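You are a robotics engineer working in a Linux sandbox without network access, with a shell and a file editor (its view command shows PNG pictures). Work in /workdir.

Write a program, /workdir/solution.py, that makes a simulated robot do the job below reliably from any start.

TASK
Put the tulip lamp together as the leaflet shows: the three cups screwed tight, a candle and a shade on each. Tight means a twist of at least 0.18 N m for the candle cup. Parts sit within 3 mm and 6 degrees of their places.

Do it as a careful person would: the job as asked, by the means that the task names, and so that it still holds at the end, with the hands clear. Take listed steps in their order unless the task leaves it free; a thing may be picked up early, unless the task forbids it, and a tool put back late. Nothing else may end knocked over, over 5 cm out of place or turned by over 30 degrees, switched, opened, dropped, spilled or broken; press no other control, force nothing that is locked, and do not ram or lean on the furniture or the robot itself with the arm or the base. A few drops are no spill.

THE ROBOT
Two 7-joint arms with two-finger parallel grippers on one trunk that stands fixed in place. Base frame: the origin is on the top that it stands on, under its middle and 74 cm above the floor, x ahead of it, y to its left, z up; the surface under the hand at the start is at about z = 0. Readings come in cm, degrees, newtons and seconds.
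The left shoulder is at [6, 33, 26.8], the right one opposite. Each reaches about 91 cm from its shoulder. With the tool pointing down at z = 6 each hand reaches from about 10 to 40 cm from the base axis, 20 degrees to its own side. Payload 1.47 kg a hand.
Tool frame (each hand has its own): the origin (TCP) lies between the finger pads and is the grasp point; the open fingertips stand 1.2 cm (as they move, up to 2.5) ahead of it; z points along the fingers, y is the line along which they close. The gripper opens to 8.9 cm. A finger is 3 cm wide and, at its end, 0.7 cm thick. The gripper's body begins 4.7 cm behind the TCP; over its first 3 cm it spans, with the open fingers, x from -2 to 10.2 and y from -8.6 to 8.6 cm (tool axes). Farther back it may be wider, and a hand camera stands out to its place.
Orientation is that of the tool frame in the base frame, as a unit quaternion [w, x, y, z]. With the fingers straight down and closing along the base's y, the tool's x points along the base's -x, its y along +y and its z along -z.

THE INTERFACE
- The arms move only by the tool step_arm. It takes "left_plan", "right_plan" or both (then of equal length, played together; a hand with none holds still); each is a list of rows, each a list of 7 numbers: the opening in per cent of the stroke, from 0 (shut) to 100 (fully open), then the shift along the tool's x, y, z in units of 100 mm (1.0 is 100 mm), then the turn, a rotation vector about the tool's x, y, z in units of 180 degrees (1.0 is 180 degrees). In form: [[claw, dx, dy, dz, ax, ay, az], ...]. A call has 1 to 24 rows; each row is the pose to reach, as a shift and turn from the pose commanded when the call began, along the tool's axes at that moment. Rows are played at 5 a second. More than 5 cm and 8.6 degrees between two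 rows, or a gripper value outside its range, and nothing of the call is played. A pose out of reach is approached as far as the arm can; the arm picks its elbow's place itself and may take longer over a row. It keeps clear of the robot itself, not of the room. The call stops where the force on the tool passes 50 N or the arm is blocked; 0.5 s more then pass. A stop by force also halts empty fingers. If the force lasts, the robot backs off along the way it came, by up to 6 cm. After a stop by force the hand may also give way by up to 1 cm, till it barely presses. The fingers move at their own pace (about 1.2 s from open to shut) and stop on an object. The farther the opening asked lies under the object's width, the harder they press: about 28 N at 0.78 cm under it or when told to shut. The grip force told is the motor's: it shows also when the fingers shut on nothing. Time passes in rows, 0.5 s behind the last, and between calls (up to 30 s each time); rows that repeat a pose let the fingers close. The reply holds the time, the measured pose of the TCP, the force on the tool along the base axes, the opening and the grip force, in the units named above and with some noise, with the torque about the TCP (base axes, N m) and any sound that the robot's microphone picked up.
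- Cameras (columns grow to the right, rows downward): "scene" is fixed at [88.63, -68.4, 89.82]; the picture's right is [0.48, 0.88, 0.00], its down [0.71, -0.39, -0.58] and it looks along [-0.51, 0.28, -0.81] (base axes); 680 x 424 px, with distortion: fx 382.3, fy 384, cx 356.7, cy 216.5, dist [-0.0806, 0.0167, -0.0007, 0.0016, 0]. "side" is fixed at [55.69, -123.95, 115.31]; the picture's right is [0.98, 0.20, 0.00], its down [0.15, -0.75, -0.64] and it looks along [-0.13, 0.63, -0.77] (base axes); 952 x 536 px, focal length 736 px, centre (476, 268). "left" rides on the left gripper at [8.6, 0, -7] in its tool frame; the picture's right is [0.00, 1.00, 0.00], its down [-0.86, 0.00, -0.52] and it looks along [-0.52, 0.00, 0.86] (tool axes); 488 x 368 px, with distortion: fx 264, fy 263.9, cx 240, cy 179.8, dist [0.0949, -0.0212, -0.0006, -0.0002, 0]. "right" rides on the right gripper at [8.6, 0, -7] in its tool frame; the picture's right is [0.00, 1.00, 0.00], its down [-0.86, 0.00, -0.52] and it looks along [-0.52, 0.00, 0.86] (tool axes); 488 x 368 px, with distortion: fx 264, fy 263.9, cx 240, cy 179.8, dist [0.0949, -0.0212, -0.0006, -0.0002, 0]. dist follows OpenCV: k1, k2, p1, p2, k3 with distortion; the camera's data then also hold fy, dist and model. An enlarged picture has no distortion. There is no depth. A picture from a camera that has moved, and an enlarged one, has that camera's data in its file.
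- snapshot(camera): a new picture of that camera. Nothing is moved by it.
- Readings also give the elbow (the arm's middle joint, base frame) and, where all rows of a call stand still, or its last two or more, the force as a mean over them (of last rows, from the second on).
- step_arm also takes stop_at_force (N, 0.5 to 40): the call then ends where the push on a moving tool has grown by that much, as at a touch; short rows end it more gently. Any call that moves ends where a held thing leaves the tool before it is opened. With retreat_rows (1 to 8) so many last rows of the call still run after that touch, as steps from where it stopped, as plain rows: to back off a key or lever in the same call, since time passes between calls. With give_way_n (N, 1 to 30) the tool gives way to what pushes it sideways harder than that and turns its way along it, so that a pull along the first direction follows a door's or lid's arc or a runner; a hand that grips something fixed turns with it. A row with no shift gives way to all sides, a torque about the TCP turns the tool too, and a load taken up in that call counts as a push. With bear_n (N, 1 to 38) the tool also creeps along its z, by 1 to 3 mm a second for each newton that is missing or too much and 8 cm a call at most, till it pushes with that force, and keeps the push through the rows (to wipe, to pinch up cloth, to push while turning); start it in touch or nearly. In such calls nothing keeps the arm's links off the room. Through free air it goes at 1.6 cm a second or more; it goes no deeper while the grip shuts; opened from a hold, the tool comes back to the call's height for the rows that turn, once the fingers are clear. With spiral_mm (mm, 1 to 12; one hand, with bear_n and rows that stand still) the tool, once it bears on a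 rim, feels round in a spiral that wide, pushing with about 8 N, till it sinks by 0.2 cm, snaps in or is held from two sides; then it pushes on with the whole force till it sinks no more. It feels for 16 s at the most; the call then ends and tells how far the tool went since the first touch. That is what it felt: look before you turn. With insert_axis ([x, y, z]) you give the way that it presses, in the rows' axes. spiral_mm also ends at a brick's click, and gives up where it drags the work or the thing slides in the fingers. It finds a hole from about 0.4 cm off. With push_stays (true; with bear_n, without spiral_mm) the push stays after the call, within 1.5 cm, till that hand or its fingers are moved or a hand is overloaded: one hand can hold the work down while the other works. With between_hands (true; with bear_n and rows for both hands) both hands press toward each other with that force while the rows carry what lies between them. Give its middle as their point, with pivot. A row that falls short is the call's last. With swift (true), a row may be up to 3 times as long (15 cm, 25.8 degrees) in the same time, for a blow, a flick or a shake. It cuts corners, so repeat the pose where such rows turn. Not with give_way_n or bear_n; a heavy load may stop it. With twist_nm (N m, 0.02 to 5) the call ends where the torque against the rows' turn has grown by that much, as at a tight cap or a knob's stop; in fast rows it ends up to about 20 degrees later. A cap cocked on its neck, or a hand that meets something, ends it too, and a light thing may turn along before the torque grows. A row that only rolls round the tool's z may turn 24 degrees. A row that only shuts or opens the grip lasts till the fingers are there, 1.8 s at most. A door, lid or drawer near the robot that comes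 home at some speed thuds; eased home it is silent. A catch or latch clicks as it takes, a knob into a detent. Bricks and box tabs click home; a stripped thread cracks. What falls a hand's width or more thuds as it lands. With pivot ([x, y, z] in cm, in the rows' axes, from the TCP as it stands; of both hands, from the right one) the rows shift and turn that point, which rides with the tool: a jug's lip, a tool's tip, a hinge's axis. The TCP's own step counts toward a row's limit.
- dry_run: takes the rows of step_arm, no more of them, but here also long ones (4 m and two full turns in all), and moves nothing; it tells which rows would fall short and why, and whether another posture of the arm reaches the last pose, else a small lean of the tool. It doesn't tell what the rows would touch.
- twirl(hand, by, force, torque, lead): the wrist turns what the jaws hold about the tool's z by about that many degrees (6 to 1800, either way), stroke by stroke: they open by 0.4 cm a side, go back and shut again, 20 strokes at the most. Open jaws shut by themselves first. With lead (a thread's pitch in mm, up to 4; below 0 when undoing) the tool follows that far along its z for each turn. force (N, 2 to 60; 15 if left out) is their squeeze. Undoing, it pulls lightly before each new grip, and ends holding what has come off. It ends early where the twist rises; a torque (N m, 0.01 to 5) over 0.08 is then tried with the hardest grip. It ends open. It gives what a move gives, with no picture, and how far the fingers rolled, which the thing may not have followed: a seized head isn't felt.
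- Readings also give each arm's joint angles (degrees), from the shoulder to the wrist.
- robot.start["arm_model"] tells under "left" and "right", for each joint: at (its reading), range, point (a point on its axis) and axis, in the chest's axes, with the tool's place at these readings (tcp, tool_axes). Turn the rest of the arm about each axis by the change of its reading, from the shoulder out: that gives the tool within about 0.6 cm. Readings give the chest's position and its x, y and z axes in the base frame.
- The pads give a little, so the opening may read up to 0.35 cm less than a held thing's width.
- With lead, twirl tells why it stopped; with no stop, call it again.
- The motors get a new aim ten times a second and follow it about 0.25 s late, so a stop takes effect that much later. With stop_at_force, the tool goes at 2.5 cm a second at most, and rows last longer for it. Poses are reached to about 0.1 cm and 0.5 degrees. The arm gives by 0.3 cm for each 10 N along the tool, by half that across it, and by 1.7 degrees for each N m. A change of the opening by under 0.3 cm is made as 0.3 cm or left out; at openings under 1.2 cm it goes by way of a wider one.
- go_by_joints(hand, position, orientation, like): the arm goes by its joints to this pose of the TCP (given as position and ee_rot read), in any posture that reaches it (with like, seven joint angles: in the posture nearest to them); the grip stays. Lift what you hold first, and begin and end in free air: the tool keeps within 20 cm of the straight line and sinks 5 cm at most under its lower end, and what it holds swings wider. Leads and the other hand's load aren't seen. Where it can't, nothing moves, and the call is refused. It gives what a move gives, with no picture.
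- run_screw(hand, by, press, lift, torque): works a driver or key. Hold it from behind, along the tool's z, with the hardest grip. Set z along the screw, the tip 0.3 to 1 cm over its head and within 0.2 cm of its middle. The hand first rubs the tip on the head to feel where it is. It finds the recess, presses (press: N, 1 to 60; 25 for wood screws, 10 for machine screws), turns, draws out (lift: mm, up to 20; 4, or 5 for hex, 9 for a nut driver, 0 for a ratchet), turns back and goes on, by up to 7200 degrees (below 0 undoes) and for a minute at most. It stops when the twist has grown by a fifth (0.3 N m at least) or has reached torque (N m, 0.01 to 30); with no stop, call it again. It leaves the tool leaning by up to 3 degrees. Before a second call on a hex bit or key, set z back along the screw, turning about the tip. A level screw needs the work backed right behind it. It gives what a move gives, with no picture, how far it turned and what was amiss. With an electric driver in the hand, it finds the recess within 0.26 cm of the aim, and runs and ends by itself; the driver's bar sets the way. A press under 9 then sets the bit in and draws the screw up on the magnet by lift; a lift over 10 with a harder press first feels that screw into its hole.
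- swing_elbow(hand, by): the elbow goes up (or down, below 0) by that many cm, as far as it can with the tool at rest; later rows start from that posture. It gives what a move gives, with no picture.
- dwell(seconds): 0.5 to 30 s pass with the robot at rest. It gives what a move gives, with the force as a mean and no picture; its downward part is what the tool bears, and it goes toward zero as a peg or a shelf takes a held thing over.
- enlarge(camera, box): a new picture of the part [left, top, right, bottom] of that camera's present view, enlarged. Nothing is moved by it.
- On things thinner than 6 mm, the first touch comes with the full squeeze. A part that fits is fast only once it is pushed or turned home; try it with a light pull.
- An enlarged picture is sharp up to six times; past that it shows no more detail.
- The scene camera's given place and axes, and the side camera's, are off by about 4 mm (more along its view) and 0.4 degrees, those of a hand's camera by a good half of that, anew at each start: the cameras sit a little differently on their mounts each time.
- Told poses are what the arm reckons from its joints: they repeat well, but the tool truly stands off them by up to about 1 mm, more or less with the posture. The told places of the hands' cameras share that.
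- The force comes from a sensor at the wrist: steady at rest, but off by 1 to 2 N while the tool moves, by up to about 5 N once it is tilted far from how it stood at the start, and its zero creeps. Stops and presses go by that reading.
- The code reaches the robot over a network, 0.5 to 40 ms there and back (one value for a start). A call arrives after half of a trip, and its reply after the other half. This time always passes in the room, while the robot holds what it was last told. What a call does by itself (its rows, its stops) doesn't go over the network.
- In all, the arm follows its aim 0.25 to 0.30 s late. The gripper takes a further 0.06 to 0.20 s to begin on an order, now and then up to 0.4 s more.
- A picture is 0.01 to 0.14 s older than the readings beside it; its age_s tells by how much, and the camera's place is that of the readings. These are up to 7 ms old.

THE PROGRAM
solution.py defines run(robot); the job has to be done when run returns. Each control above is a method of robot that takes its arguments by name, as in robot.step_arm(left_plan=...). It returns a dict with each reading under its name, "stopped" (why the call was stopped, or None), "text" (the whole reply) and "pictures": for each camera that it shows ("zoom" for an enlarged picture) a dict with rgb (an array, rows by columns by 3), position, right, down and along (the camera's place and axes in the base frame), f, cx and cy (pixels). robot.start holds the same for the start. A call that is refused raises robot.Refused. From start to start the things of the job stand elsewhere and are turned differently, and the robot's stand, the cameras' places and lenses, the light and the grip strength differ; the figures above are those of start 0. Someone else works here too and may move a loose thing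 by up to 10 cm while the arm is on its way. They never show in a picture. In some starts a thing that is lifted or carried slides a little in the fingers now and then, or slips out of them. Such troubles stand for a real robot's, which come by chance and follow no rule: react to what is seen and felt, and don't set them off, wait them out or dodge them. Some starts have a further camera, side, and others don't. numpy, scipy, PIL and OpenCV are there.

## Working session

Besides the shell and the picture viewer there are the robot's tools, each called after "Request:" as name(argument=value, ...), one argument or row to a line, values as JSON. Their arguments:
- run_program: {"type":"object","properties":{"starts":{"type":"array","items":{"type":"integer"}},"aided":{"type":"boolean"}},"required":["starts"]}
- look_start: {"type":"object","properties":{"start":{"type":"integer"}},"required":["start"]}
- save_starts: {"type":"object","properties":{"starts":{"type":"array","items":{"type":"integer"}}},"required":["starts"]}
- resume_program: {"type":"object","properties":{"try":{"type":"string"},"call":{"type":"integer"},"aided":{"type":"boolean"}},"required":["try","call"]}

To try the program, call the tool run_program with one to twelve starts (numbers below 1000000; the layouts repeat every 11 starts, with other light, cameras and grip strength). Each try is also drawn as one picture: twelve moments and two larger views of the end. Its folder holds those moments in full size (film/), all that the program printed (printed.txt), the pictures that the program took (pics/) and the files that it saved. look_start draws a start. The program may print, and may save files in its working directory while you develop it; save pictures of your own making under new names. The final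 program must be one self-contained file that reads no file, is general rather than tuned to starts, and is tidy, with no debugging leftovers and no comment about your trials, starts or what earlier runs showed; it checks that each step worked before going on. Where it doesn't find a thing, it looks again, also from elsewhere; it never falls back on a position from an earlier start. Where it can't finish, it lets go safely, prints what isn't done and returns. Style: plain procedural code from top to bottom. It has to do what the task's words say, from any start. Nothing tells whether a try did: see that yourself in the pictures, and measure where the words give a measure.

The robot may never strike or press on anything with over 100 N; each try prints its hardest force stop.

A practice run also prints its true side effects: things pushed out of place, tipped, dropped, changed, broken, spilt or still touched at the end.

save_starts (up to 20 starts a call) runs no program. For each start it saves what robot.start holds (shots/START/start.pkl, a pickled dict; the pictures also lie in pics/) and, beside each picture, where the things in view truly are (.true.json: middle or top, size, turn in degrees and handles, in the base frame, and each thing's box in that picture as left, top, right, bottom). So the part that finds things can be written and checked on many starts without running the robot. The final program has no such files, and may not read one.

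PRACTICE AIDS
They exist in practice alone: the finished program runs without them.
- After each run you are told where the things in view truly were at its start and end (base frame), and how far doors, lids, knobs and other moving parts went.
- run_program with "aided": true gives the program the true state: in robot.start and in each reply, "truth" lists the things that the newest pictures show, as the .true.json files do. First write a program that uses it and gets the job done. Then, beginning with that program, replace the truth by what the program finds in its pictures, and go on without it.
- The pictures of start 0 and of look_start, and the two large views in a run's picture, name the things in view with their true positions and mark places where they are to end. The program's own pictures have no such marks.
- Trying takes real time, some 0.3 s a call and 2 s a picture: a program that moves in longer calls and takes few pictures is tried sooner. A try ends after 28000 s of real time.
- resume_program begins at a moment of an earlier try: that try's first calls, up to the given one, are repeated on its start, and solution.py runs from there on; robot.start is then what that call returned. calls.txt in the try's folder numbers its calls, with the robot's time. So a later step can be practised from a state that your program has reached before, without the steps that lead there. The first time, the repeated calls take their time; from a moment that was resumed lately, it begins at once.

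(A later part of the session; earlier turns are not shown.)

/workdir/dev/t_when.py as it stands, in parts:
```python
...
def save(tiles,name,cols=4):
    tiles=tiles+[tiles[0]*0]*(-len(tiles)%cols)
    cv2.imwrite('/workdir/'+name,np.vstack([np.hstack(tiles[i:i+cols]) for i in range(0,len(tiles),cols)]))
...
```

Request:
run_program(
  starts=[144,145,146,147,148,149,150,151,152,153,154,157],
)

```text
start 144: the program ran to its end; ended at 886 s after 519 calls; force stops 0; side effects: none; picture: runs/030_start144/film.png
truly, at the start (base frame, cm): red stem middle [48.2, -32.8, 2.6], turned -112.0 degrees; brass collar middle [9.7, -13.3, 0.6], turned -51.0 degrees; brass branch middle [48.3, -19.8, 1.7], turned -60.0 degrees; drip dish middle [26.4, -17.3, 0.6], turned 165.0 degrees; white candle middle [28.7, -43.8, 3.5], turned -103.0 degrees; tulip shade middle [55.6, -39.3, 4.3], turned 84.0 degrees; drip dish middle [21.4, -2.4, 0.6], turned -9.0 degrees; white candle middle [67.6, -22.8, 3.5], turned 160.0 degrees; tulip shade middle [67.4, -43.8, 4.3], turned 75.0 degrees; drip dish middle [13.3, -6.9, 0.6], turned -35.0 degrees; white candle middle [65.9, -59.0, 3.5], turned -49.0 degrees; tulip shade middle [43.0, -56.3, 4.3], turned 152.0 degrees; candle cup middle [2.6, -19.0, 1.8], turned 90.0 degrees; candle cup middle [9.4, 4.0, 1.8], turned -33.0 degrees; candle cup middle [32.0, -5.5, 1.8], turned 78.0 degrees; lamp leaflet middle [54.2, -0.5, 13.3], turned -51.0 degrees
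truly, at the end (base frame, cm): red stem middle [35.5, -28.1, 4.6], turned -155.0 degrees; brass collar middle [35.5, -28.1, 7.8], turned -160.0 degrees; brass branch middle [35.5, -28.1, 10.1], turned -44.0 degrees; drip dish middle [29.4, -22.2, 10.0], turned -37.0 degrees; white candle middle [41.5, -34.1, 15.1], turned -122.0 degrees; tulip shade middle [41.5, -34.0, 16.4], turned 47.0 degrees; drip dish middle [35.5, -28.1, 12.4], turned -116.0 degrees; white candle middle [29.4, -22.2, 15.1], turned -29.0 degrees; tulip shade middle [35.5, -28.0, 18.8], turned 40.0 degrees; drip dish middle [41.6, -34.1, 10.0], turned -168.0 degrees; white candle middle [35.4, -28.1, 17.5], turned -70.0 degrees; tulip shade middle [29.4, -22.2, 16.4], turned -40.0 degrees; candle cup middle [29.4, -22.2, 11.6], turned 37.0 degrees; candle cup middle [35.5, -28.1, 14.0], turned -41.0 degrees; lamp foot middle [35.5, -28.1, 6.7], turned -45.0 degrees
   54.1 s  fetching the stem at [ 48.2 -32.7]
  106.9 s  the stem is on post 0
  106.9 s  moving the collar at [  9.5 -13.7]
  133.9 s  fetching the collar at [20.9 12.7]
  163.5 s  the collar is on post 0
  163.5 s  fetching the branch at [ 48.4 -19.7]
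  190.7 s  the branch is on post 0
  190.7 s  fetching the dish at [21.3 -2.2]
  217.3 s  the dish is on post 0
  217.3 s  fetching the dish at [13.2 -6.9]
  249.0 s  the dish is on post -1
  249.0 s  fetching the dish at [ 26.4 -17.3]
  283.5 s  the dish is on post 1
  283.5 s  fetching the cup at [32.  -5.5]
  402.0 s  the cup is tight
  404.3 s  the cup is on post 0
  404.3 s  moving the cup at [  1.9 -18.5]
  439.2 s  fetching the cup at [20.  -8.7]
  554.5 s  the cup is tight
  556.9 s  the cup is on post -1
  556.9 s  moving the cup at [9.8 4.7]
  588.0 s  fetching the cup at [19.6  8.9]
  688.0 s  the cup is tight
  690.4 s  the cup is on post 1
  690.4 s  fetching the candle at [ 66.  -58.9]
  721.9 s  the candle is on post 0
  721.9 s  fetching the candle at [ 28.7 -43.8]
  749.2 s  the candle is on post -1
  749.2 s  fetching the candle at [ 67.6 -22.8]
  780.9 s  the candle is on post 1
  780.9 s  fetching the shade at [ 55.6 -39.3]
  814.6 s  the shade is on post -1
  814.6 s  fetching the shade at [ 43.  -56.3]
  849.8 s  the shade is on post 1
  849.8 s  fetching the shade at [ 67.4 -43.8]
  882.9 s  the shade is on post 0
The lamp is together.

start 145: the program ran to its end; ended at 925 s after 538 calls; force stops 0; side effects: none; picture: runs/030_start145/film.png
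truly, at the start (base frame, cm): red stem middle [5.0, 18.5, 2.6], turned 170.0 degrees; brass collar middle [55.3, 36.6, 0.6], turned 115.0 degrees; brass branch middle [36.6, 48.7, 1.7], turned 146.0 degrees; drip dish middle [45.6, 57.3, 0.6], turned -132.0 degrees; white candle middle [39.3, 19.4, 3.5], turned -31.0 degrees; tulip shade middle [26.6, 10.8, 4.3], turned -47.0 degrees; drip dish middle [19.4, 34.6, 0.6], turned 170.0 degrees; white candle middle [35.3, 13.5, 3.5], turned -133.0 degrees; tulip shade middle [18.5, 3.9, 4.3], turned 90.0 degrees; drip dish middle [78.1, 37.3, 0.6], turned 102.0 degrees; white candle middle [7.5, 8.3, 3.5], turned -108.0 degrees; tulip shade middle [31.8, -0.1, 4.3], turned 74.0 degrees; candle cup middle [46.8, 18.6, 1.8], turned 44.0 degrees; candle cup middle [62.9, 54.8, 1.8], turned 15.0 degrees; candle cup middle [44.6, 36.3, 1.8], turned 67.0 degrees; lamp leaflet middle [63.4, 10.9, 13.3], turned -128.0 degrees
truly, at the end (base frame, cm): red stem middle [35.4, 28.2, 4.6], turned 5.0 degrees; brass collar middle [35.4, 28.2, 7.8], turned 149.0 degrees; brass branch middle [35.4, 28.2, 10.1], turned -140.0 degrees; drip dish middle [35.4, 28.2, 12.4], turned -123.0 degrees; white candle middle [35.4, 28.1, 17.5], turned 31.0 degrees; tulip shade middle [35.3, 28.1, 18.8], turned 40.0 degrees; drip dish middle [41.9, 33.6, 10.0], turned -173.0 degrees; white candle middle [28.9, 22.7, 15.1], turned 121.0 degrees; tulip shade middle [41.9, 33.6, 16.4], turned -133.0 degrees; drip dish middle [28.9, 22.6, 10.0], turned -69.0 degrees; white candle middle [41.9, 33.6, 15.1], turned -11.0 degrees; tulip shade middle [28.9, 22.6, 16.4], turned -13.0 degrees; candle cup middle [28.9, 22.7, 11.6], turned -92.0 degrees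; candle cup middle [35.3, 28.2, 14.0], turned -1.0 degrees; candle cup middle [41.9, 33.7, 11.6], turned 90.0 degrees; lamp foot middle [35.3, 28.2, 6.7], turned -138.0 degrees
   57.4 s  moving the stem at [ 4.3 18.1]
  114.8 s  fetching the stem at [19.6 -8.9]
  153.7 s  the stem is on post 0
  153.7 s  fetching the collar at [55.2 36.5]
  182.9 s  the collar is on post 0
  182.9 s  fetching the branch at [36.6 48.6]
  216.3 s  the branch is on post 0
  216.3 s  fetching the dish at [45.6 57.3]
  244.9 s  the dish is on post 0
  244.9 s  moving the dish at [78.3 37.3]
  275.8 s  fetching the dish at [61.7 38.8]
  301.7 s  the dish is on post -1
  301.7 s  moving the dish at [19.2 34.4]
  332.1 s  fetching the dish at [33.7 49. ]
  357.6 s  the dish is on post 1
  357.6 s  fetching the cup at [62.9 54.6]
  456.4 s  the cup is tight
  458.8 s  the cup is on post 0
  458.8 s  fetching the cup at [46.7 18.4]
  582.1 s  the cup is tight
  584.5 s  the cup is on post -1
  584.5 s  moving the cup at [45.4 36.4]
  615.5 s  fetching the cup at [53. 43.]
  716.2 s  the cup is tight
  718.6 s  the cup is on post 1
  718.6 s  fetching the candle at [39.2 19.4]
  749.0 s  the candle is on post 0
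  749.0 s  fetching the candle at [35.1 13.5]
  781.0 s  the candle is on post -1
  781.0 s  fetching the candle at [7.4 8.4]
  814.2 s  the candle is on post 1
  814.2 s  fetching the shade at [31.8 -0. ]
  849.7 s  the shade is on post -1
  849.7 s  fetching the shade at [18.3  3.9]
  884.4 s  the shade is on post 1
  884.4 s  fetching the shade at [26.5 10.9]
  922.4 s  the shade is on post 0
The lamp is together.

start 146: the simulator could not run this start; take another

start 147: the program ran to its end; ended at 967 s after 597 calls; force stops 0; side effects: none; picture: runs/030_start147/film.png
truly, at the start (base frame, cm): red stem middle [11.3, -1.9, 2.6], turned 119.0 degrees; brass collar middle [67.0, 43.9, 0.6], turned 123.0 degrees; brass branch middle [41.3, 14.1, 1.7], turned -127.0 degrees; drip dish middle [31.8, 48.4, 0.6], turned -117.0 degrees; white candle middle [14.2, -8.5, 3.5], turned -114.0 degrees; tulip shade middle [27.4, 0.2, 4.3], turned -41.0 degrees; drip dish middle [53.1, 25.3, 0.6], turned 105.0 degrees; white candle middle [30.6, -16.2, 3.5], turned 146.0 degrees; tulip shade middle [-4.3, 20.6, 4.3], turned -155.0 degrees; drip dish middle [22.3, 32.9, 0.6], turned -153.0 degrees; white candle middle [37.2, 30.4, 3.5], turned -134.0 degrees; tulip shade middle [3.5, -9.9, 4.3], turned -119.0 degrees; candle cup middle [45.7, 34.5, 1.8], turned 178.0 degrees; candle cup middle [17.5, 26.6, 1.8], turned -50.0 degrees; candle cup middle [58.9, 50.7, 1.8], turned -159.0 degrees; lamp leaflet middle [51.8, -1.1, 13.3], turned -138.0 degrees
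truly, at the end (base frame, cm): red stem middle [28.3, 21.1, 4.6], turned 166.0 degrees; brass collar middle [28.4, 21.1, 7.8], turned 146.0 degrees; brass branch middle [28.4, 21.1, 10.1], turned -138.0 degrees; drip dish middle [28.4, 21.1, 12.4], turned -103.0 degrees; white candle middle [28.4, 21.0, 17.5], turned 6.0 degrees; tulip shade middle [22.1, 15.5, 16.4], turned -122.0 degrees; drip dish middle [22.1, 15.5, 10.0], turned -31.0 degrees; white candle middle [22.1, 15.4, 15.1], turned 131.0 degrees; tulip shade middle [28.4, 21.0, 18.8], turned 16.0 degrees; drip dish middle [34.8, 26.7, 10.0], turned -151.0 degrees; white candle middle [34.8, 26.7, 15.1], turned -132.0 degrees; tulip shade middle [34.8, 26.7, 16.4], turned -30.0 degrees; candle cup middle [28.4, 21.1, 14.0], turned 172.0 degrees; candle cup middle [34.8, 26.7, 11.6], turned 40.0 degrees; candle cup middle [22.1, 15.4, 11.6], turned 24.0 degrees; lamp foot middle [28.4, 21.1, 6.7], turned -135.0 degrees
   55.5 s  fetching the stem at [11.4 -1.9]
  106.7 s  the stem is on post 0
  106.7 s  fetching the collar at [67.  43.9]
  118.9 s  there is no collar at [67.  43.9]
  118.9 s  could not take the collar: it is not between the fingers
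  127.8 s  fetching the collar at [73.5 40.2]
  165.1 s  the collar is on post 0
  165.1 s  fetching the branch at [41.3 14.1]
  194.9 s  the branch is on post 0
  194.9 s  fetching the dish at [31.8 48.4]
  224.9 s  the dish is on post 0
  224.9 s  fetching the dish at [53.1 25.3]
  251.0 s  the dish is on post -1
  251.0 s  moving the dish at [22.1 32.7]
  279.6 s  fetching the dish at [32.6 41.7]
  304.9 s  the dish is on post 1
  304.9 s  fetching the cup at [45.7 34.5]
  318.4 s  the cup has slipped out
  325.2 s  fetching the cup at [45.8 34.6]
  428.7 s  the cup is tight
  431.1 s  the cup is on post 0
  431.1 s  fetching the cup at [58.9 50.8]
  550.1 s  the cup is tight
  552.5 s  the cup is on post -1
  552.5 s  moving the cup at [18.2 27.3]
  580.1 s  fetching the cup at [32.6 41.7]
  681.4 s  the cup is tight
  683.7 s  the cup is on post 1
  683.7 s  fetching the candle at [14.4 -8.4]
  714.0 s  the candle is on post 0
  714.0 s  fetching the candle at [ 30.6 -16.2]
  745.1 s  the candle is on post -1
  745.1 s  moving the candle at [37.8 30.8]
  775.3 s  fetching the candle at [41.3 40.5]
  802.0 s  the candle is on post 1
  802.0 s  fetching the shade at [27.4  0.3]
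  836.0 s  the shade is on post -1
  836.0 s  moving the shade at [  3.6 -10.1]
  865.5 s  fetching the shade at [18.4 -5. ]
  900.0 s  the shade is on post 1
  900.0 s  moving the shade at [-4.5 20.3]
  934.6 s  fetching the shade at [20.6  0.1]
  964.1 s  the shade is on post 0
The lamp is together.

start 148: the program ran to its end; ended at 858 s after 495 calls; force stops 0; side effects: none; picture: runs/030_start148/film.png
truly, at the start (base frame, cm): red stem middle [49.0, -64.4, 2.6], turned 95.0 degrees; brass collar middle [38.1, -8.8, 0.6], turned 81.0 degrees; brass branch middle [57.1, -30.2, 1.7], turned -38.0 degrees; drip dish middle [45.3, -16.1, 0.6], turned 32.0 degrees; white candle middle [44.2, -57.3, 3.5], turned -5.0 degrees; tulip shade middle [53.2, -39.0, 4.3], turned 16.0 degrees; drip dish middle [25.5, -35.4, 0.6], turned -166.0 degrees; white candle middle [59.2, -63.4, 3.5], turned 2.0 degrees; tulip shade middle [31.2, -43.6, 4.3], turned -170.0 degrees; drip dish middle [19.1, 2.9, 0.6], turned -105.0 degrees; white candle middle [66.6, -60.3, 3.5], turned -53.0 degrees; tulip shade middle [72.6, -49.0, 4.3], turned 105.0 degrees; candle cup middle [13.2, -6.9, 1.8], turned 149.0 degrees; candle cup middle [30.6, -12.8, 1.8], turned -177.0 degrees; candle cup middle [24.2, -20.1, 1.8], turned -70.0 degrees; lamp leaflet middle [53.5, -0.1, 13.3], turned -52.0 degrees
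truly, at the end (base frame, cm): red stem middle [35.5, -28.1, 4.6], turned 90.0 degrees; brass collar middle [35.6, -28.0, 7.8], turned -28.0 degrees; brass branch middle [35.5, -28.0, 10.1], turned -42.0 degrees; drip dish middle [41.9, -33.7, 10.0], turned -4.0 degrees; white candle middle [29.2, -22.4, 15.1], turned 166.0 degrees; tulip shade middle [29.2, -22.3, 16.4], turned 161.0 degrees; drip dish middle [29.2, -22.3, 10.0], turned 159.0 degrees; white candle middle [41.8, -33.7, 15.1], turned -10.0 degrees; tulip shade middle [35.5, -28.0, 18.8], turned 171.0 degrees; drip dish middle [35.6, -28.0, 12.4], turned 143.0 degrees; white candle middle [35.5, -28.0, 17.5], turned -71.0 degrees; tulip shade middle [41.9, -33.7, 16.4], turned 76.0 degrees; candle cup middle [41.9, -33.7, 11.6], turned 88.0 degrees; candle cup middle [35.5, -28.0, 14.0], turned 72.0 degrees; candle cup middle [29.2, -22.4, 11.6], turned -59.0 degrees; lamp foot middle [35.5, -28.0, 6.7], turned -45.0 degrees
   52.6 s  fetching the stem at [ 49.  -64.3]
  108.2 s  the stem is on post 0
  108.2 s  fetching the collar at [38.  -8.8]
  140.0 s  the collar is on post 0
  140.0 s  fetching the branch at [ 57. -30.]
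  170.7 s  the branch is on post 0
  170.7 s  fetching the dish at [19.   2.9]
  198.0 s  the dish is on post 0
  198.0 s  fetching the dish at [ 45.3 -15.9]
  223.8 s  the dish is on post -1
  223.8 s  moving the dish at [ 24.8 -35.1]
  260.7 s  fetching the dish at [ 35.2 -54.2]
  287.4 s  the dish is on post 1
  287.4 s  fetching the cup at [ 30.4 -12.7]
  405.2 s  the cup is tight
  407.5 s  the cup is on post 0
  407.5 s  fetching the cup at [13.  -6.9]
  528.7 s  the cup is tight
  531.1 s  the cup is on post -1
  531.1 s  moving the cup at [ 24.  -19.7]
  558.9 s  fetching the cup at [ 22.4 -10.3]
  658.0 s  the cup is tight
  660.3 s  the cup is on post 1
  660.3 s  fetching the candle at [ 66.5 -60.1]
  690.8 s  the candle is on post 0
  690.8 s  fetching the candle at [ 59.1 -63.2]
  718.5 s  the candle is on post -1
  718.5 s  fetching the candle at [ 44.  -57.1]
  750.3 s  the candle is on post 1
  750.3 s  fetching the shade at [ 72.6 -48.8]
  788.4 s  the shade is on post -1
  788.4 s  fetching the shade at [ 52.8 -38.8]
  822.2 s  the shade is on post 1
  822.2 s  fetching the shade at [ 31.  -43.5]
  855.6 s  the shade is on post 0
The lamp is together.

start 149: the program ran to its end; ended at 960 s after 554 calls; force stops 0; side effects: none; picture: runs/030_start149/film.png
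truly, at the start (base frame, cm): red stem middle [64.5, -35.3, 2.6], turned 129.0 degrees; brass collar middle [16.0, -11.0, 0.6], turned -9.0 degrees; brass branch middle [44.7, -18.9, 1.7], turned 110.0 degrees; drip dish middle [21.4, -0.8, 0.6], turned 50.0 degrees; white candle middle [21.1, -37.5, 3.5], turned -38.0 degrees; tulip shade middle [52.0, -66.2, 4.3], turned 168.0 degrees; drip dish middle [24.9, -19.0, 0.6], turned 95.0 degrees; white candle middle [57.5, -59.1, 3.5], turned -159.0 degrees; tulip shade middle [36.3, -48.3, 4.3], turned -106.0 degrees; drip dish middle [10.5, -21.2, 0.6], turned -14.0 degrees; white candle middle [52.4, -56.3, 3.5], turned 87.0 degrees; tulip shade middle [51.6, -35.4, 4.3], turned -43.0 degrees; candle cup middle [55.8, -29.9, 1.8], turned -150.0 degrees; candle cup middle [13.0, 2.8, 1.8], turned 25.0 degrees; candle cup middle [32.8, -1.8, 1.8], turned 175.0 degrees; lamp leaflet middle [51.9, 0.0, 13.3], turned -45.0 degrees
truly, at the end (base frame, cm): red stem middle [35.5, -27.9, 4.6], turned 89.0 degrees; brass collar middle [35.5, -28.0, 7.8], turned -117.0 degrees; brass branch middle [35.5, -27.9, 10.1], turned 138.0 degrees; drip dish middle [35.6, -27.9, 12.4], turned -86.0 degrees; white candle middle [29.2, -22.2, 15.1], turned 117.0 degrees; tulip shade middle [41.8, -33.7, 16.4], turned 162.0 degrees; drip dish middle [41.9, -33.7, 10.0], turned 71.0 degrees; white candle middle [41.9, -33.6, 15.1], turned 155.0 degrees; tulip shade middle [29.3, -22.1, 16.4], turned 59.0 degrees; drip dish middle [29.2, -22.2, 10.0], turned 58.0 degrees; white candle middle [35.5, -27.9, 17.5], turned 70.0 degrees; tulip shade middle [35.6, -27.9, 18.8], turned -42.0 degrees; candle cup middle [35.5, -27.9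, 14.0], turned 91.0 degrees; candle cup middle [29.3, -22.2, 11.6], turned -15.0 degrees; candle cup middle [41.8, -33.6, 11.6], turned 9.0 degrees; lamp foot middle [35.5, -27.9, 6.7], turned -45.0 degrees
   58.4 s  fetching the stem at [ 64.6 -35.1]
  121.8 s  the stem is on post 0
  121.8 s  fetching the collar at [ 16. -11.]
  155.4 s  the collar is on post 0
  155.4 s  fetching the branch at [ 44.7 -18.8]
  185.1 s  the branch is on post 0
  185.1 s  fetching the dish at [21.4 -0.8]
  214.9 s  the dish is on post 0
  214.9 s  moving the dish at [ 25.  -19.6]
  244.8 s  fetching the dish at [ 22.4 -10.3]
  272.4 s  the dish is on post -1
  272.4 s  moving the dish at [ 10.4 -21.4]
  284.9 s  there is no dish at [ 10.4 -21.3]
  284.9 s  could not take the dish: it is not between the fingers
  293.1 s  moving the dish at [ 18.  -24.8]
  321.0 s  fetching the dish at [ 22.5 -10.4]
  324.9 s  there is no dish at [ 22.5 -10.4]
  324.9 s  fetching the dish at [22.6 -8.6]
  351.4 s  the dish is on post 1
  351.4 s  fetching the cup at [ 55.8 -29.8]
  473.6 s  the cup is tight
  476.0 s  the cup is on post 0
  476.0 s  fetching the cup at [32.8 -1.8]
  598.6 s  the cup is tight
  601.0 s  the cup is on post -1
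  601.0 s  fetching the cup at [12.9  2.8]
  708.0 s  the cup is tight
  710.4 s  the cup is on post 1
  710.4 s  fetching the candle at [ 52.5 -56.2]
  741.9 s  the candle is on post 0
  741.9 s  fetching the candle at [ 57.5 -58.9]
  771.5 s  the candle is on post -1
  771.5 s  moving the candle at [ 21.6 -37.6]
  801.0 s  fetching the candle at [ 22.5 -10.3]
  830.2 s  the candle is on post 1
  830.2 s  fetching the shade at [ 52.1 -66.1]
  863.3 s  the shade is on post -1
  863.3 s  fetching the shade at [ 36.1 -48. ]
  903.6 s  the shade is on post 1
  903.6 s  fetching the shade at [ 51.6 -35.2]
  957.5 s  the shade is on post 0
The lamp is together.

start 150: the program ran to its end; ended at 1015 s after 610 calls; force stops 0; side effects: none; picture: runs/030_start150/film.png
truly, at the start (base frame, cm): red stem middle [62.8, -43.8, 2.6], turned 125.0 degrees; brass collar middle [19.7, 5.8, 0.6], turned 130.0 degrees; brass branch middle [43.5, -19.7, 1.7], turned -32.0 degrees; drip dish middle [25.8, -20.9, 0.6], turned 77.0 degrees; white candle middle [16.3, -23.8, 1.0], turned -57.0 degrees; tulip shade middle [30.9, -41.0, 4.3], turned -117.0 degrees; drip dish middle [13.5, -0.8, 0.6], turned 137.0 degrees; white candle middle [49.2, -54.3, 3.5], turned -3.0 degrees; tulip shade middle [58.3, -32.4, 4.3], turned -61.0 degrees; drip dish middle [18.3, -34.2, 0.6], turned 128.0 degrees; white candle middle [51.0, -39.0, 3.5], turned -110.0 degrees; tulip shade middle [53.9, -63.8, 4.3], turned -107.0 degrees; candle cup middle [33.7, -3.1, 1.8], turned 96.0 degrees; candle cup middle [11.6, 15.3, 1.8], turned -114.0 degrees; candle cup middle [27.2, 4.5, 1.8], turned 75.0 degrees; lamp leaflet middle [53.4, -0.6, 13.3], turned -43.0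 degrees
truly, at the end (base frame, cm): red stem middle [35.6, -28.0, 4.6], turned 91.0 degrees; brass collar middle [35.6, -28.1, 7.8], turned 61.0 degrees; brass branch middle [35.6, -28.1, 10.1], turned -44.0 degrees; drip dish middle [41.8, -34.0, 10.0], turned -133.0 degrees; white candle middle [29.5, -22.3, 15.1], turned 102.0 degrees; tulip shade middle [41.7, -34.0, 16.4], turned -143.0 degrees; drip dish middle [35.6, -28.1, 12.4], turned 63.0 degrees; white candle middle [41.7, -34.0, 15.1], turned -20.0 degrees; tulip shade middle [35.6, -28.1, 18.8], turned -106.0 degrees; drip dish middle [29.4, -22.2, 10.0], turned -46.0 degrees; white candle middle [35.6, -28.0, 17.5], turned -146.0 degrees; tulip shade middle [29.5, -22.2, 16.4], turned 63.0 degrees; candle cup middle [41.7, -34.0, 11.6], turned -55.0 degrees; candle cup middle [29.4, -22.2, 11.6], turned -50.0 degrees; candle cup middle [35.6, -28.1, 14.0], turned -76.0 degrees; lamp foot middle [35.6, -28.1, 6.7], turned -45.0 degrees
   55.3 s  fetching the stem at [ 62.8 -43.8]
   96.6 s  there is no stem at [ 62.7 -43.8]
   96.6 s  could not take the stem: it is not between the fingers
  103.9 s  fetching the stem at [ 55.1 -42.4]
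  144.6 s  the stem is on post 0
  144.6 s  fetching the collar at [19.6  5.8]
  176.9 s  the collar is on post 0
  176.9 s  fetching the branch at [ 43.5 -19.7]
  207.9 s  the branch is on post 0
  207.9 s  moving the dish at [13.  -1.1]
  235.6 s  fetching the dish at [22.  -5.3]
  258.6 s  the dish is on post 0
  258.6 s  moving the dish at [ 25.9 -20.8]
  289.6 s  fetching the dish at [ 22.5 -10.3]
  316.1 s  the dish is on post -1
  316.1 s  moving the dish at [ 18.2 -34.1]
  347.7 s  fetching the dish at [ 37.2 -51.1]
  375.4 s  the dish is on post 1
  375.4 s  fetching the cup at [27.2  4.5]
  491.3 s  the cup is tight
  493.7 s  the cup is on post 0
  493.7 s  fetching the cup at [33.7 -3.1]
  610.4 s  the cup is tight
  612.8 s  the cup is on post -1
  612.8 s  fetching the cup at [11.5 15.4]
  716.9 s  the cup is tight
  719.2 s  the cup is on post 1
  719.2 s  fetching the candle at [ 50.9 -39. ]
  749.5 s  the candle is on post 0
  749.5 s  fetching the candle at [ 49.2 -54.3]
  774.4 s  the candle is not seated: it stands 0.3 cm high
  815.5 s  the candle is on post -1
  815.5 s  moving the candle at [ 15.5 -24.3]
  844.3 s  moving the candle at [ 22.2 -10.4]
  850.9 s  moving the candle at [ 22.4 -10.4]
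  883.5 s  fetching the candle at [27.1 -3.9]
  911.9 s  the candle is on post 1
  911.9 s  fetching the shade at [ 31. -41.]
  946.3 s  the shade is on post -1
  946.3 s  fetching the shade at [ 53.9 -63.7]
  980.9 s  the shade is on post 1
  980.9 s  fetching the shade at [ 58.3 -32.3]
 1012.2 s  the shade is on post 0
The lamp is together.

start 151: the program ran to its end; ended at 1004 s after 603 calls; force stops 0; side effects: none; picture: runs/030_start151/film.png
truly, at the start (base frame, cm): red stem middle [62.1, -33.0, 2.6], turned 84.0 degrees; brass collar middle [42.6, -12.0, 0.6], turned -7.0 degrees; brass branch middle [32.3, -42.0, 1.7], turned 144.0 degrees; drip dish middle [21.6, -18.5, 0.6], turned 101.0 degrees; white candle middle [38.1, -16.8, 3.5], turned 142.0 degrees; tulip shade middle [76.0, -34.3, 4.3], turned -59.0 degrees; drip dish middle [17.1, 12.5, 0.6], turned -70.0 degrees; white candle middle [27.7, -14.1, 3.5], turned -11.0 degrees; tulip shade middle [47.4, -18.9, 4.3], turned -52.0 degrees; drip dish middle [1.9, -18.3, 0.6], turned -72.0 degrees; white candle middle [56.3, -58.5, 3.5], turned 139.0 degrees; tulip shade middle [50.6, -28.9, 4.3], turned -16.0 degrees; candle cup middle [11.3, 1.4, 1.8], turned -12.0 degrees; candle cup middle [13.0, -25.2, 1.8], turned -14.0 degrees; candle cup middle [15.7, -6.5, 1.8], turned -26.0 degrees; lamp leaflet middle [55.4, 0.0, 13.3], turned -49.0 degrees
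truly, at the end (base frame, cm): red stem middle [31.9, -24.5, 4.6], turned 41.0 degrees; brass collar middle [31.9, -24.5, 7.8], turned -141.0 degrees; brass branch middle [31.9, -24.5, 10.1], turned 136.0 degrees; drip dish middle [25.8, -18.5, 10.0], turned 91.0 degrees; white candle middle [38.0, -30.4, 15.1], turned 85.0 degrees; tulip shade middle [37.9, -30.4, 16.4], turned -103.0 degrees; drip dish middle [31.9, -24.6, 12.4], turned 172.0 degrees; white candle middle [25.8, -18.5, 15.1], turned 101.0 degrees; tulip shade middle [31.8, -24.5, 18.8], turned -116.0 degrees; drip dish middle [37.9, -30.4, 10.0], turned 99.0 degrees; white candle middle [31.9, -24.5, 17.5], turned 122.0 degrees; tulip shade middle [25.9, -18.6, 16.4], turned 130.0 degrees; candle cup middle [38.0, -30.4, 11.6], turned -123.0 degrees; candle cup middle [25.8, -18.5, 11.6], turned 30.0 degrees; candle cup middle [31.9, -24.5, 14.0], turned 139.0 degrees; lamp foot middle [31.9, -24.5, 6.7], turned -46.0 degrees
   54.7 s  fetching the stem at [ 62.  -32.9]
  112.3 s  the stem is on post 0
  112.3 s  fetching the collar at [ 42.6 -11.9]
  147.4 s  the collar is on post 0
  147.4 s  fetching the branch at [ 32.3 -42. ]
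  155.3 s  there is no branch at [ 32.3 -42. ]
  155.3 s  could not take the branch: it is not between the fingers
  162.6 s  fetching the branch at [ 32.2 -47.1]
  193.7 s  the branch is on post 0
  193.7 s  fetching the dish at [16.9 12.6]
  223.0 s  the dish is on post 0
  223.0 s  moving the dish at [  2.  -18.3]
  259.1 s  fetching the dish at [22.3  3.6]
  285.5 s  the dish is on post -1
  285.5 s  moving the dish at [ 21.7 -18.5]
  317.9 s  fetching the dish at [27.1 -3.9]
  345.0 s  the dish is on post 1
  345.0 s  fetching the cup at [15.5 -6.6]
  464.8 s  the cup is tight
  467.2 s  the cup is on post 0
  467.2 s  moving the cup at [11.5  1.7]
  496.2 s  fetching the cup at [20.7 -0.2]
  610.4 s  the cup is tight
  612.7 s  the cup is on post -1
  612.7 s  moving the cup at [ 13.2 -24.4]
  640.2 s  fetching the cup at [17.4 -7.5]
  741.4 s  the cup is tight
  743.8 s  the cup is on post 1
  743.8 s  fetching the candle at [ 56.3 -58.5]
  771.6 s  the candle is on post 0
  771.6 s  fetching the candle at [ 38.  -16.6]
  800.9 s  the candle is on post -1
  800.9 s  moving the candle at [ 28.2 -14. ]
  829.4 s  fetching the candle at [27.1 -3.9]
  857.0 s  the candle is on post 1
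  857.0 s  fetching the shade at [ 76.  -34.3]
  912.2 s  the shade is on post -1
  912.2 s  fetching the shade at [ 50.5 -28.7]
  949.3 s  the shade is on post 1
  949.3 s  fetching the shade at [ 47.4 -18.8]
 1001.7 s  the shade is on post 0
The lamp is together.

start 152: the program ran to its end; ended at 956 s after 568 calls; force stops 0; side effects: none; picture: runs/030_start152/film.png
truly, at the start (base frame, cm): red stem middle [79.0, -43.4, 2.6], turned -69.0 degrees; brass collar middle [18.8, 19.1, 0.6], turned 167.0 degrees; brass branch middle [44.3, -21.1, 1.7], turned -46.0 degrees; drip dish middle [28.2, -7.6, 0.6], turned 96.0 degrees; white candle middle [46.9, -35.7, 3.5], turned -104.0 degrees; tulip shade middle [34.6, -44.0, 4.3], turned 94.0 degrees; drip dish middle [19.7, -27.9, 0.6], turned -88.0 degrees; white candle middle [29.6, -36.8, 3.5], turned 101.0 degrees; tulip shade middle [59.9, -64.4, 4.3], turned -156.0 degrees; drip dish middle [17.1, 2.5, 0.6], turned 18.0 degrees; white candle middle [57.1, -27.0, 3.5], turned 101.0 degrees; tulip shade middle [68.0, -38.9, 4.3], turned -145.0 degrees; candle cup middle [20.2, -39.6, 1.8], turned 42.0 degrees; candle cup middle [11.5, -7.9, 1.8], turned -44.0 degrees; candle cup middle [27.2, -18.1, 1.8], turned -157.0 degrees; lamp leaflet middle [58.8, -3.3, 13.3], turned -56.0 degrees
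truly, at the end (base frame, cm): red stem middle [35.5, -28.0, 4.6], turned -105.0 degrees; brass collar middle [35.6, -28.0, 7.8], turned 48.0 degrees; brass branch middle [35.6, -28.0, 10.1], turned -44.0 degrees; drip dish middle [35.5, -28.1, 12.4], turned 3.0 degrees; white candle middle [29.5, -22.2, 15.1], turned 6.0 degrees; tulip shade middle [35.6, -28.0, 18.8], turned 57.0 degrees; drip dish middle [29.3, -22.2, 10.0], turned -44.0 degrees; white candle middle [41.7, -33.9, 15.1], turned 80.0 degrees; tulip shade middle [41.8, -33.9, 16.4], turned -169.0 degrees; drip dish middle [41.7, -33.9, 10.0], turned -80.0 degrees; white candle middle [35.5, -28.0, 17.5], turned 50.0 degrees; tulip shade middle [29.4, -22.2, 16.4], turned -4.0 degrees; candle cup middle [29.4, -22.2, 11.6], turned -137.0 degrees; candle cup middle [35.5, -28.0, 14.0], turned 166.0 degrees; candle cup middle [41.7, -33.9, 11.6], turned 66.0 degrees; lamp foot middle [35.5, -28.0, 6.7], turned -45.0 degrees
   73.8 s  moving the stem at [ 78.7 -43.4]
  131.8 s  fetching the stem at [ 63.  -51.6]
  164.5 s  the stem is on post 0
  164.5 s  fetching the collar at [18.9 19.1]
  196.0 s  the collar is on post 0
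  196.0 s  fetching the branch at [ 44.3 -21.1]
  223.3 s  the branch is on post 0
  223.3 s  fetching the dish at [28.4 -7.6]
  249.8 s  the dish is on post 0
  249.8 s  fetching the dish at [17.   2.6]
  280.3 s  the dish is on post -1
  280.3 s  moving the dish at [ 19.6 -28. ]
  309.1 s  fetching the dish at [24.8 -7.1]
  336.2 s  the dish is on post 1
  336.2 s  fetching the cup at [11.4 -7.9]
  454.9 s  the cup is tight
  457.3 s  the cup is on post 0
  457.3 s  moving the cup at [ 27.4 -17.8]
  483.8 s  fetching the cup at [ 22.4 -10.3]
  600.8 s  the cup is tight
  603.1 s  the cup is on post -1
  603.1 s  moving the cup at [ 20.4 -40.3]
  636.9 s  fetching the cup at [ 22.4 -10.3]
  736.3 s  the cup is tight
  738.7 s  the cup is on post 1
  738.7 s  fetching the candle at [ 57.2 -27.2]
  768.8 s  the candle is on post 0
  768.8 s  fetching the candle at [ 29.8 -36.6]
  796.1 s  the candle is on post -1
  796.1 s  moving the candle at [ 47.2 -35.5]
  826.9 s  fetching the candle at [ 63.1 -51.6]
  853.7 s  the candle is on post 1
  853.7 s  fetching the shade at [ 59.9 -64.5]
  886.7 s  the shade is on post -1
  886.7 s  fetching the shade at [ 68.  -38.9]
  920.1 s  the shade is on post 1
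  920.1 s  fetching the shade at [ 34.5 -44. ]
  953.5 s  the shade is on post 0
The lamp is together.

start 153: the program ran to its end; ended at 876 s after 527 calls; force stops 0; side effects: none; picture: runs/030_start153/film.png
truly, at the start (base frame, cm): red stem middle [27.2, -8.4, 2.6], turned -122.0 degrees; brass collar middle [41.8, 54.0, 0.6], turned 164.0 degrees; brass branch middle [38.3, 15.5, 1.7], turned -132.0 degrees; drip dish middle [34.9, 49.9, 0.6], turned 75.0 degrees; white candle middle [17.2, 26.6, 3.5], turned -40.0 degrees; tulip shade middle [22.2, 40.1, 4.3], turned -98.0 degrees; drip dish middle [57.4, 56.1, 0.6], turned 108.0 degrees; white candle middle [25.3, 8.7, 3.5], turned -64.0 degrees; tulip shade middle [23.0, 1.6, 4.3], turned -30.0 degrees; drip dish middle [73.4, 49.0, 0.6], turned 24.0 degrees; white candle middle [10.8, 23.5, 3.5], turned 83.0 degrees; tulip shade middle [3.9, 9.8, 4.3], turned 141.0 degrees; candle cup middle [45.4, 44.0, 1.8], turned -94.0 degrees; candle cup middle [62.0, 44.0, 1.8], turned -55.0 degrees; candle cup middle [48.3, 36.1, 1.8], turned -45.0 degrees; lamp leaflet middle [62.1, 6.2, 13.3], turned -121.0 degrees
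truly, at the end (base frame, cm): red stem middle [35.5, 28.1, 4.6], turned -12.0 degrees; brass collar middle [35.4, 28.2, 7.8], turned 177.0 degrees; brass branch middle [35.4, 28.1, 10.1], turned -137.0 degrees; drip dish middle [29.1, 22.4, 10.0], turned -93.0 degrees; white candle middle [41.7, 33.9, 15.1], turned 48.0 degrees; tulip shade middle [35.5, 28.1, 18.8], turned -78.0 degrees; drip dish middle [41.7, 33.9, 10.0], turned 126.0 degrees; white candle middle [35.4, 28.2, 17.5], turned 59.0 degrees; tulip shade middle [29.2, 22.3, 16.4], turned -105.0 degrees; drip dish middle [35.4, 28.1, 12.4], turned 53.0 degrees; white candle middle [29.2, 22.4, 15.1], turned -6.0 degrees; tulip shade middle [41.7, 33.9, 16.4], turned -126.0 degrees; candle cup middle [29.2, 22.4, 11.6], turned 40.0 degrees; candle cup middle [35.4, 28.1, 14.0], turned -70.0 degrees; candle cup middle [41.7, 33.9, 11.6], turned -20.0 degrees; lamp foot middle [35.4, 28.1, 6.7], turned -134.0 degrees
   53.1 s  fetching the stem at [27.1 -8.4]
   85.3 s  there is no stem at [27.1 -8.4]
   85.3 s  could not take the stem: it is not between the fingers
   93.3 s  fetching the stem at [26.  -3.1]
  127.1 s  the stem is on post 0
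  127.1 s  fetching the collar at [41.8 54.1]
  159.7 s  the collar is on post 0
  159.7 s  fetching the branch at [38.4 15.5]
  188.2 s  the branch is on post 0
  188.2 s  fetching the dish at [73.4 48.9]
  217.1 s  the dish is on post 0
  217.1 s  fetching the dish at [34.9 49.8]
  246.4 s  the dish is on post -1
  246.4 s  fetching the dish at [57.4 56. ]
  271.7 s  the dish is on post 1
  271.7 s  fetching the cup at [61.9 43.9]
  371.1 s  the cup is tight
  373.4 s  the cup is on post 0
  373.4 s  fetching the cup at [45.4 44. ]
  496.7 s  the cup is tight
  499.1 s  the cup is on post -1
  499.1 s  fetching the cup at [48.3 36.1]
  600.6 s  the cup is tight
  603.0 s  the cup is on post 1
  603.0 s  fetching the candle at [25.3  8.7]
  634.4 s  the candle is on post 0
  634.4 s  moving the candle at [11.  22.7]
  664.7 s  fetching the candle at [35.8  6.3]
  691.0 s  the candle is on post -1
  691.0 s  moving the candle at [17.4 25.8]
  721.7 s  fetching the candle at [35.8  6.2]
  745.9 s  the candle is on post 1
  745.9 s  fetching the shade at [22.9  1.6]
  779.8 s  the shade is on post -1
  779.8 s  fetching the shade at [4.  9.9]
  816.6 s  the shade is on post 1
  816.6 s  moving the shade at [22.5 40.3]
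  843.6 s  fetching the shade at [33.7 49. ]
  873.2 s  the shade is on post 0
The lamp is together.

start 154: the program ran to its end; ended at 957 s after 580 calls; force stops 0; side effects: none; picture: runs/030_start154/film.png
truly, at the start (base frame, cm): red stem middle [79.9, -43.1, 2.6], turned -57.0 degrees; brass collar middle [13.9, -28.2, 0.6], turned 6.0 degrees; brass branch middle [44.7, -21.7, 1.7], turned -52.0 degrees; drip dish middle [28.2, -48.0, 0.6], turned 164.0 degrees; white candle middle [29.4, -16.7, 3.5], turned 156.0 degrees; tulip shade middle [70.6, -41.3, 4.3], turned -55.0 degrees; drip dish middle [24.3, -12.4, 0.6], turned 72.0 degrees; white candle middle [51.0, -18.7, 3.5], turned 18.0 degrees; tulip shade middle [54.0, -34.0, 4.3], turned -51.0 degrees; drip dish middle [6.5, -13.6, 0.6], turned 19.0 degrees; white candle middle [59.2, -27.4, 3.5], turned 82.0 degrees; tulip shade middle [63.2, -54.0, 4.3], turned 163.0 degrees; candle cup middle [23.8, -34.3, 1.8], turned 100.0 degrees; candle cup middle [27.9, -1.9, 1.8], turned 90.0 degrees; candle cup middle [13.4, 4.0, 1.8], turned -90.0 degrees; lamp leaflet middle [62.4, -9.3, 13.3], turned -50.0 degrees
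truly, at the end (base frame, cm): red stem middle [35.5, -28.0, 4.6], turned -120.0 degrees; brass collar middle [35.6, -28.1, 7.8], turned -67.0 degrees; brass branch middle [35.5, -28.1, 10.1], turned 136.0 degrees; drip dish middle [35.6, -28.1, 12.4], turned 155.0 degrees; white candle middle [29.4, -22.2, 15.1], turned -118.0 degrees; tulip shade middle [41.7, -33.9, 16.4], turned -89.0 degrees; drip dish middle [41.7, -34.0, 10.0], turned 27.0 degrees; white candle middle [35.6, -28.0, 17.5], turned -28.0 degrees; tulip shade middle [35.5, -28.0, 18.8], turned -94.0 degrees; drip dish middle [29.4, -22.2, 10.0], turned 112.0 degrees; white candle middle [41.7, -33.9, 15.1], turned 33.0 degrees; tulip shade middle [29.4, -22.3, 16.4], turned -40.0 degrees; candle cup middle [29.4, -22.2, 11.6], turned -125.0 degrees; candle cup middle [35.5, -28.0, 14.0], turned -35.0 degrees; candle cup middle [41.7, -33.9, 11.6], turned 134.0 degrees; lamp foot middle [35.5, -28.0, 6.7], turned -45.0 degrees
   54.0 s  moving the stem at [ 79.7 -43.2]
  104.8 s  fetching the stem at [36.6  9. ]
  139.4 s  the stem is on post 0
  139.4 s  moving the collar at [ 14.  -28.2]
  175.1 s  fetching the collar at [25.5 10.9]
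  205.4 s  the collar is on post 0
  205.4 s  moving the branch at [ 44.4 -21.3]
  235.4 s  fetching the branch at [32. 12.]
  263.0 s  the branch is on post 0
  263.0 s  fetching the dish at [ 28.3 -48. ]
  288.6 s  the dish is on post 0
  288.6 s  fetching the dish at [ 24.3 -12.4]
  317.6 s  the dish is on post -1
  317.6 s  moving the dish at [  6.2 -14.1]
  345.9 s  fetching the dish at [17.4 -7.4]
  371.8 s  the dish is on post 1
  371.8 s  fetching the cup at [27.9 -1.8]
  490.9 s  the cup is tight
  493.2 s  the cup is on post 0
  493.2 s  fetching the cup at [13.3  4. ]
  613.0 s  the cup is tight
  615.4 s  the cup is on post -1
  615.4 s  moving the cup at [ 24.1 -34.5]
  642.4 s  fetching the cup at [20.  -8.6]
  740.9 s  the cup is tight
  743.2 s  the cup is on post 1
  743.2 s  fetching the candle at [ 50.7 -18.6]
  770.6 s  the candle is on post 0
  770.6 s  fetching the candle at [ 59.2 -27.5]
  796.2 s  the candle is on post -1
  796.2 s  moving the candle at [ 29.6 -16.3]
  823.5 s  fetching the candle at [30.1 -6.3]
  851.0 s  the candle is on post 1
  851.0 s  fetching the shade at [ 70.6 -41.3]
  887.1 s  the shade is on post -1
  887.1 s  fetching the shade at [ 63.1 -54.1]
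  921.2 s  the shade is on post 1
  921.2 s  fetching the shade at [ 54.  -33.9]
  954.9 s  the shade is on post 0
The lamp is together.

start 157: the simulator could not run this start; take another
```

```bash
cd /workdir && ls -la solution.py && ls runs/030_start144 runs/030_start144/film && cat runs/030_start144/printed.txt | tail -40
```

```text
-rw-r--r-- 1 agent agent 91212 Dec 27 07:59 solution.py
runs/030_start144:
calls.txt
film
film.png
pics
printed.txt
solution.py

runs/030_start144/film:
00_0s.png
01_22s.png
02_49s.png
03_97s.png
04_123s.png
05_155s.png
06_196s.png
07_246s.png
08_304s.png
09_531s.png
10_725s.png
11_886s.png
   54.1 s  fetching the stem at [ 48.2 -32.7]
  106.9 s  the stem is on post 0
  106.9 s  moving the collar at [  9.5 -13.7]
  133.9 s  fetching the collar at [20.9 12.7]
  163.5 s  the collar is on post 0
  163.5 s  fetching the branch at [ 48.4 -19.7]
  190.7 s  the branch is on post 0
  190.7 s  fetching the dish at [21.3 -2.2]
  217.3 s  the dish is on post 0
  217.3 s  fetching the dish at [13.2 -6.9]
  249.0 s  the dish is on post -1
  249.0 s  fetching the dish at [ 26.4 -17.3]
  283.5 s  the dish is on post 1
  283.5 s  fetching the cup at [32.  -5.5]
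  402.0 s  the cup is tight
  404.3 s  the cup is on post 0
  404.3 s  moving the cup at [  1.9 -18.5]
  439.2 s  fetching the cup at [20.  -8.7]
  554.5 s  the cup is tight
  556.9 s  the cup is on post -1
  556.9 s  moving the cup at [9.8 4.7]
  588.0 s  fetching the cup at [19.6  8.9]
  688.0 s  the cup is tight
  690.4 s  the cup is on post 1
  690.4 s  fetching the candle at [ 66.  -58.9]
  721.9 s  the candle is on post 0
  721.9 s  fetching the candle at [ 28.7 -43.8]
  749.2 s  the candle is on post -1
  749.2 s  fetching the candle at [ 67.6 -22.8]
  780.9 s  the candle is on post 1
  780.9 s  fetching the shade at [ 55.6 -39.3]
  814.6 s  the shade is on post -1
  814.6 s  fetching the shade at [ 43.  -56.3]
  849.8 s  the shade is on post 1
  849.8 s  fetching the shade at [ 67.4 -43.8]
  882.9 s  the shade is on post 0
The lamp is together.
```

View /workdir/runs/030_start144/film.png

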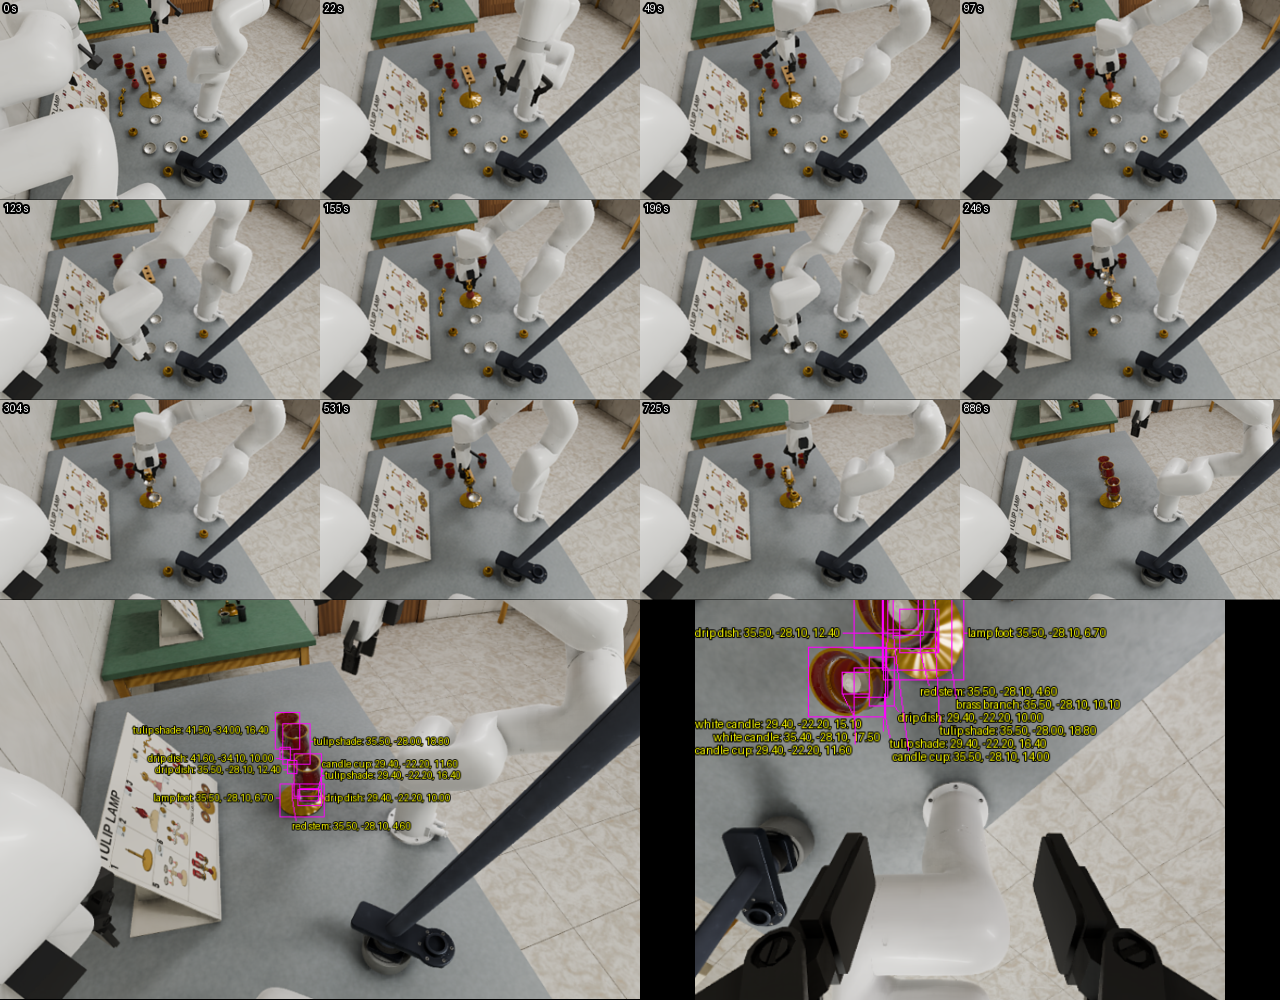

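```bash
cd /workdir && cmp solution.py runs/030_start144/solution.py && echo same && python -m py_compile solution.py && echo compiles && grep -nE "open\(|truth|pickle|imwrite|\.save\(|np\.load" solution.py; python - <<'E'
from PIL import Image
a=Image.open('runs/030_start144/film/10_725s.png');b=Image.open('runs/030_start144/film/11_886s.png')
print(a.size)
W,H=a.size
box=(int(W*.36),int(H*.2),int(W*.6),int(H*.6))
ims=[i.crop(box).resize(((box[2]-box[0])*4,(box[3]-box[1])*4),Image.LANCZOS) for i in (a,b)]
o=Image.new('RGB',(ims[0].width*2,ims[0].height))
o.paste(ims[0],(0,0));o.paste(ims[1],(ims[0].width,0))
o.save('/tmp/end144.png');print(o.size)
E
for d in runs/030_start*; do echo "== $d"; grep -vE "fetching|is on post|moving the|is tight" $d/printed.txt 2>/dev/null; done
```

```text
same
compiles
(640, 400)
(1232, 640)
== runs/030_start144
The lamp is together.
== runs/030_start145
The lamp is together.
== runs/030_start147
  118.9 s  there is no collar at [67.  43.9]
  118.9 s  could not take the collar: it is not between the fingers
  318.4 s  the cup has slipped out
The lamp is together.
== runs/030_start148
The lamp is together.
== runs/030_start149
  284.9 s  there is no dish at [ 10.4 -21.3]
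  284.9 s  could not take the dish: it is not between the fingers
  324.9 s  there is no dish at [ 22.5 -10.4]
The lamp is together.
== runs/030_start150
   96.6 s  there is no stem at [ 62.7 -43.8]
   96.6 s  could not take the stem: it is not between the fingers
  774.4 s  the candle is not seated: it stands 0.3 cm high
The lamp is together.
== runs/030_start151
  155.3 s  there is no branch at [ 32.3 -42. ]
  155.3 s  could not take the branch: it is not between the fingers
The lamp is together.
== runs/030_start152
The lamp is together.
== runs/030_start153
   85.3 s  there is no stem at [27.1 -8.4]
   85.3 s  could not take the stem: it is not between the fingers
The lamp is together.
== runs/030_start154
The lamp is together.
```

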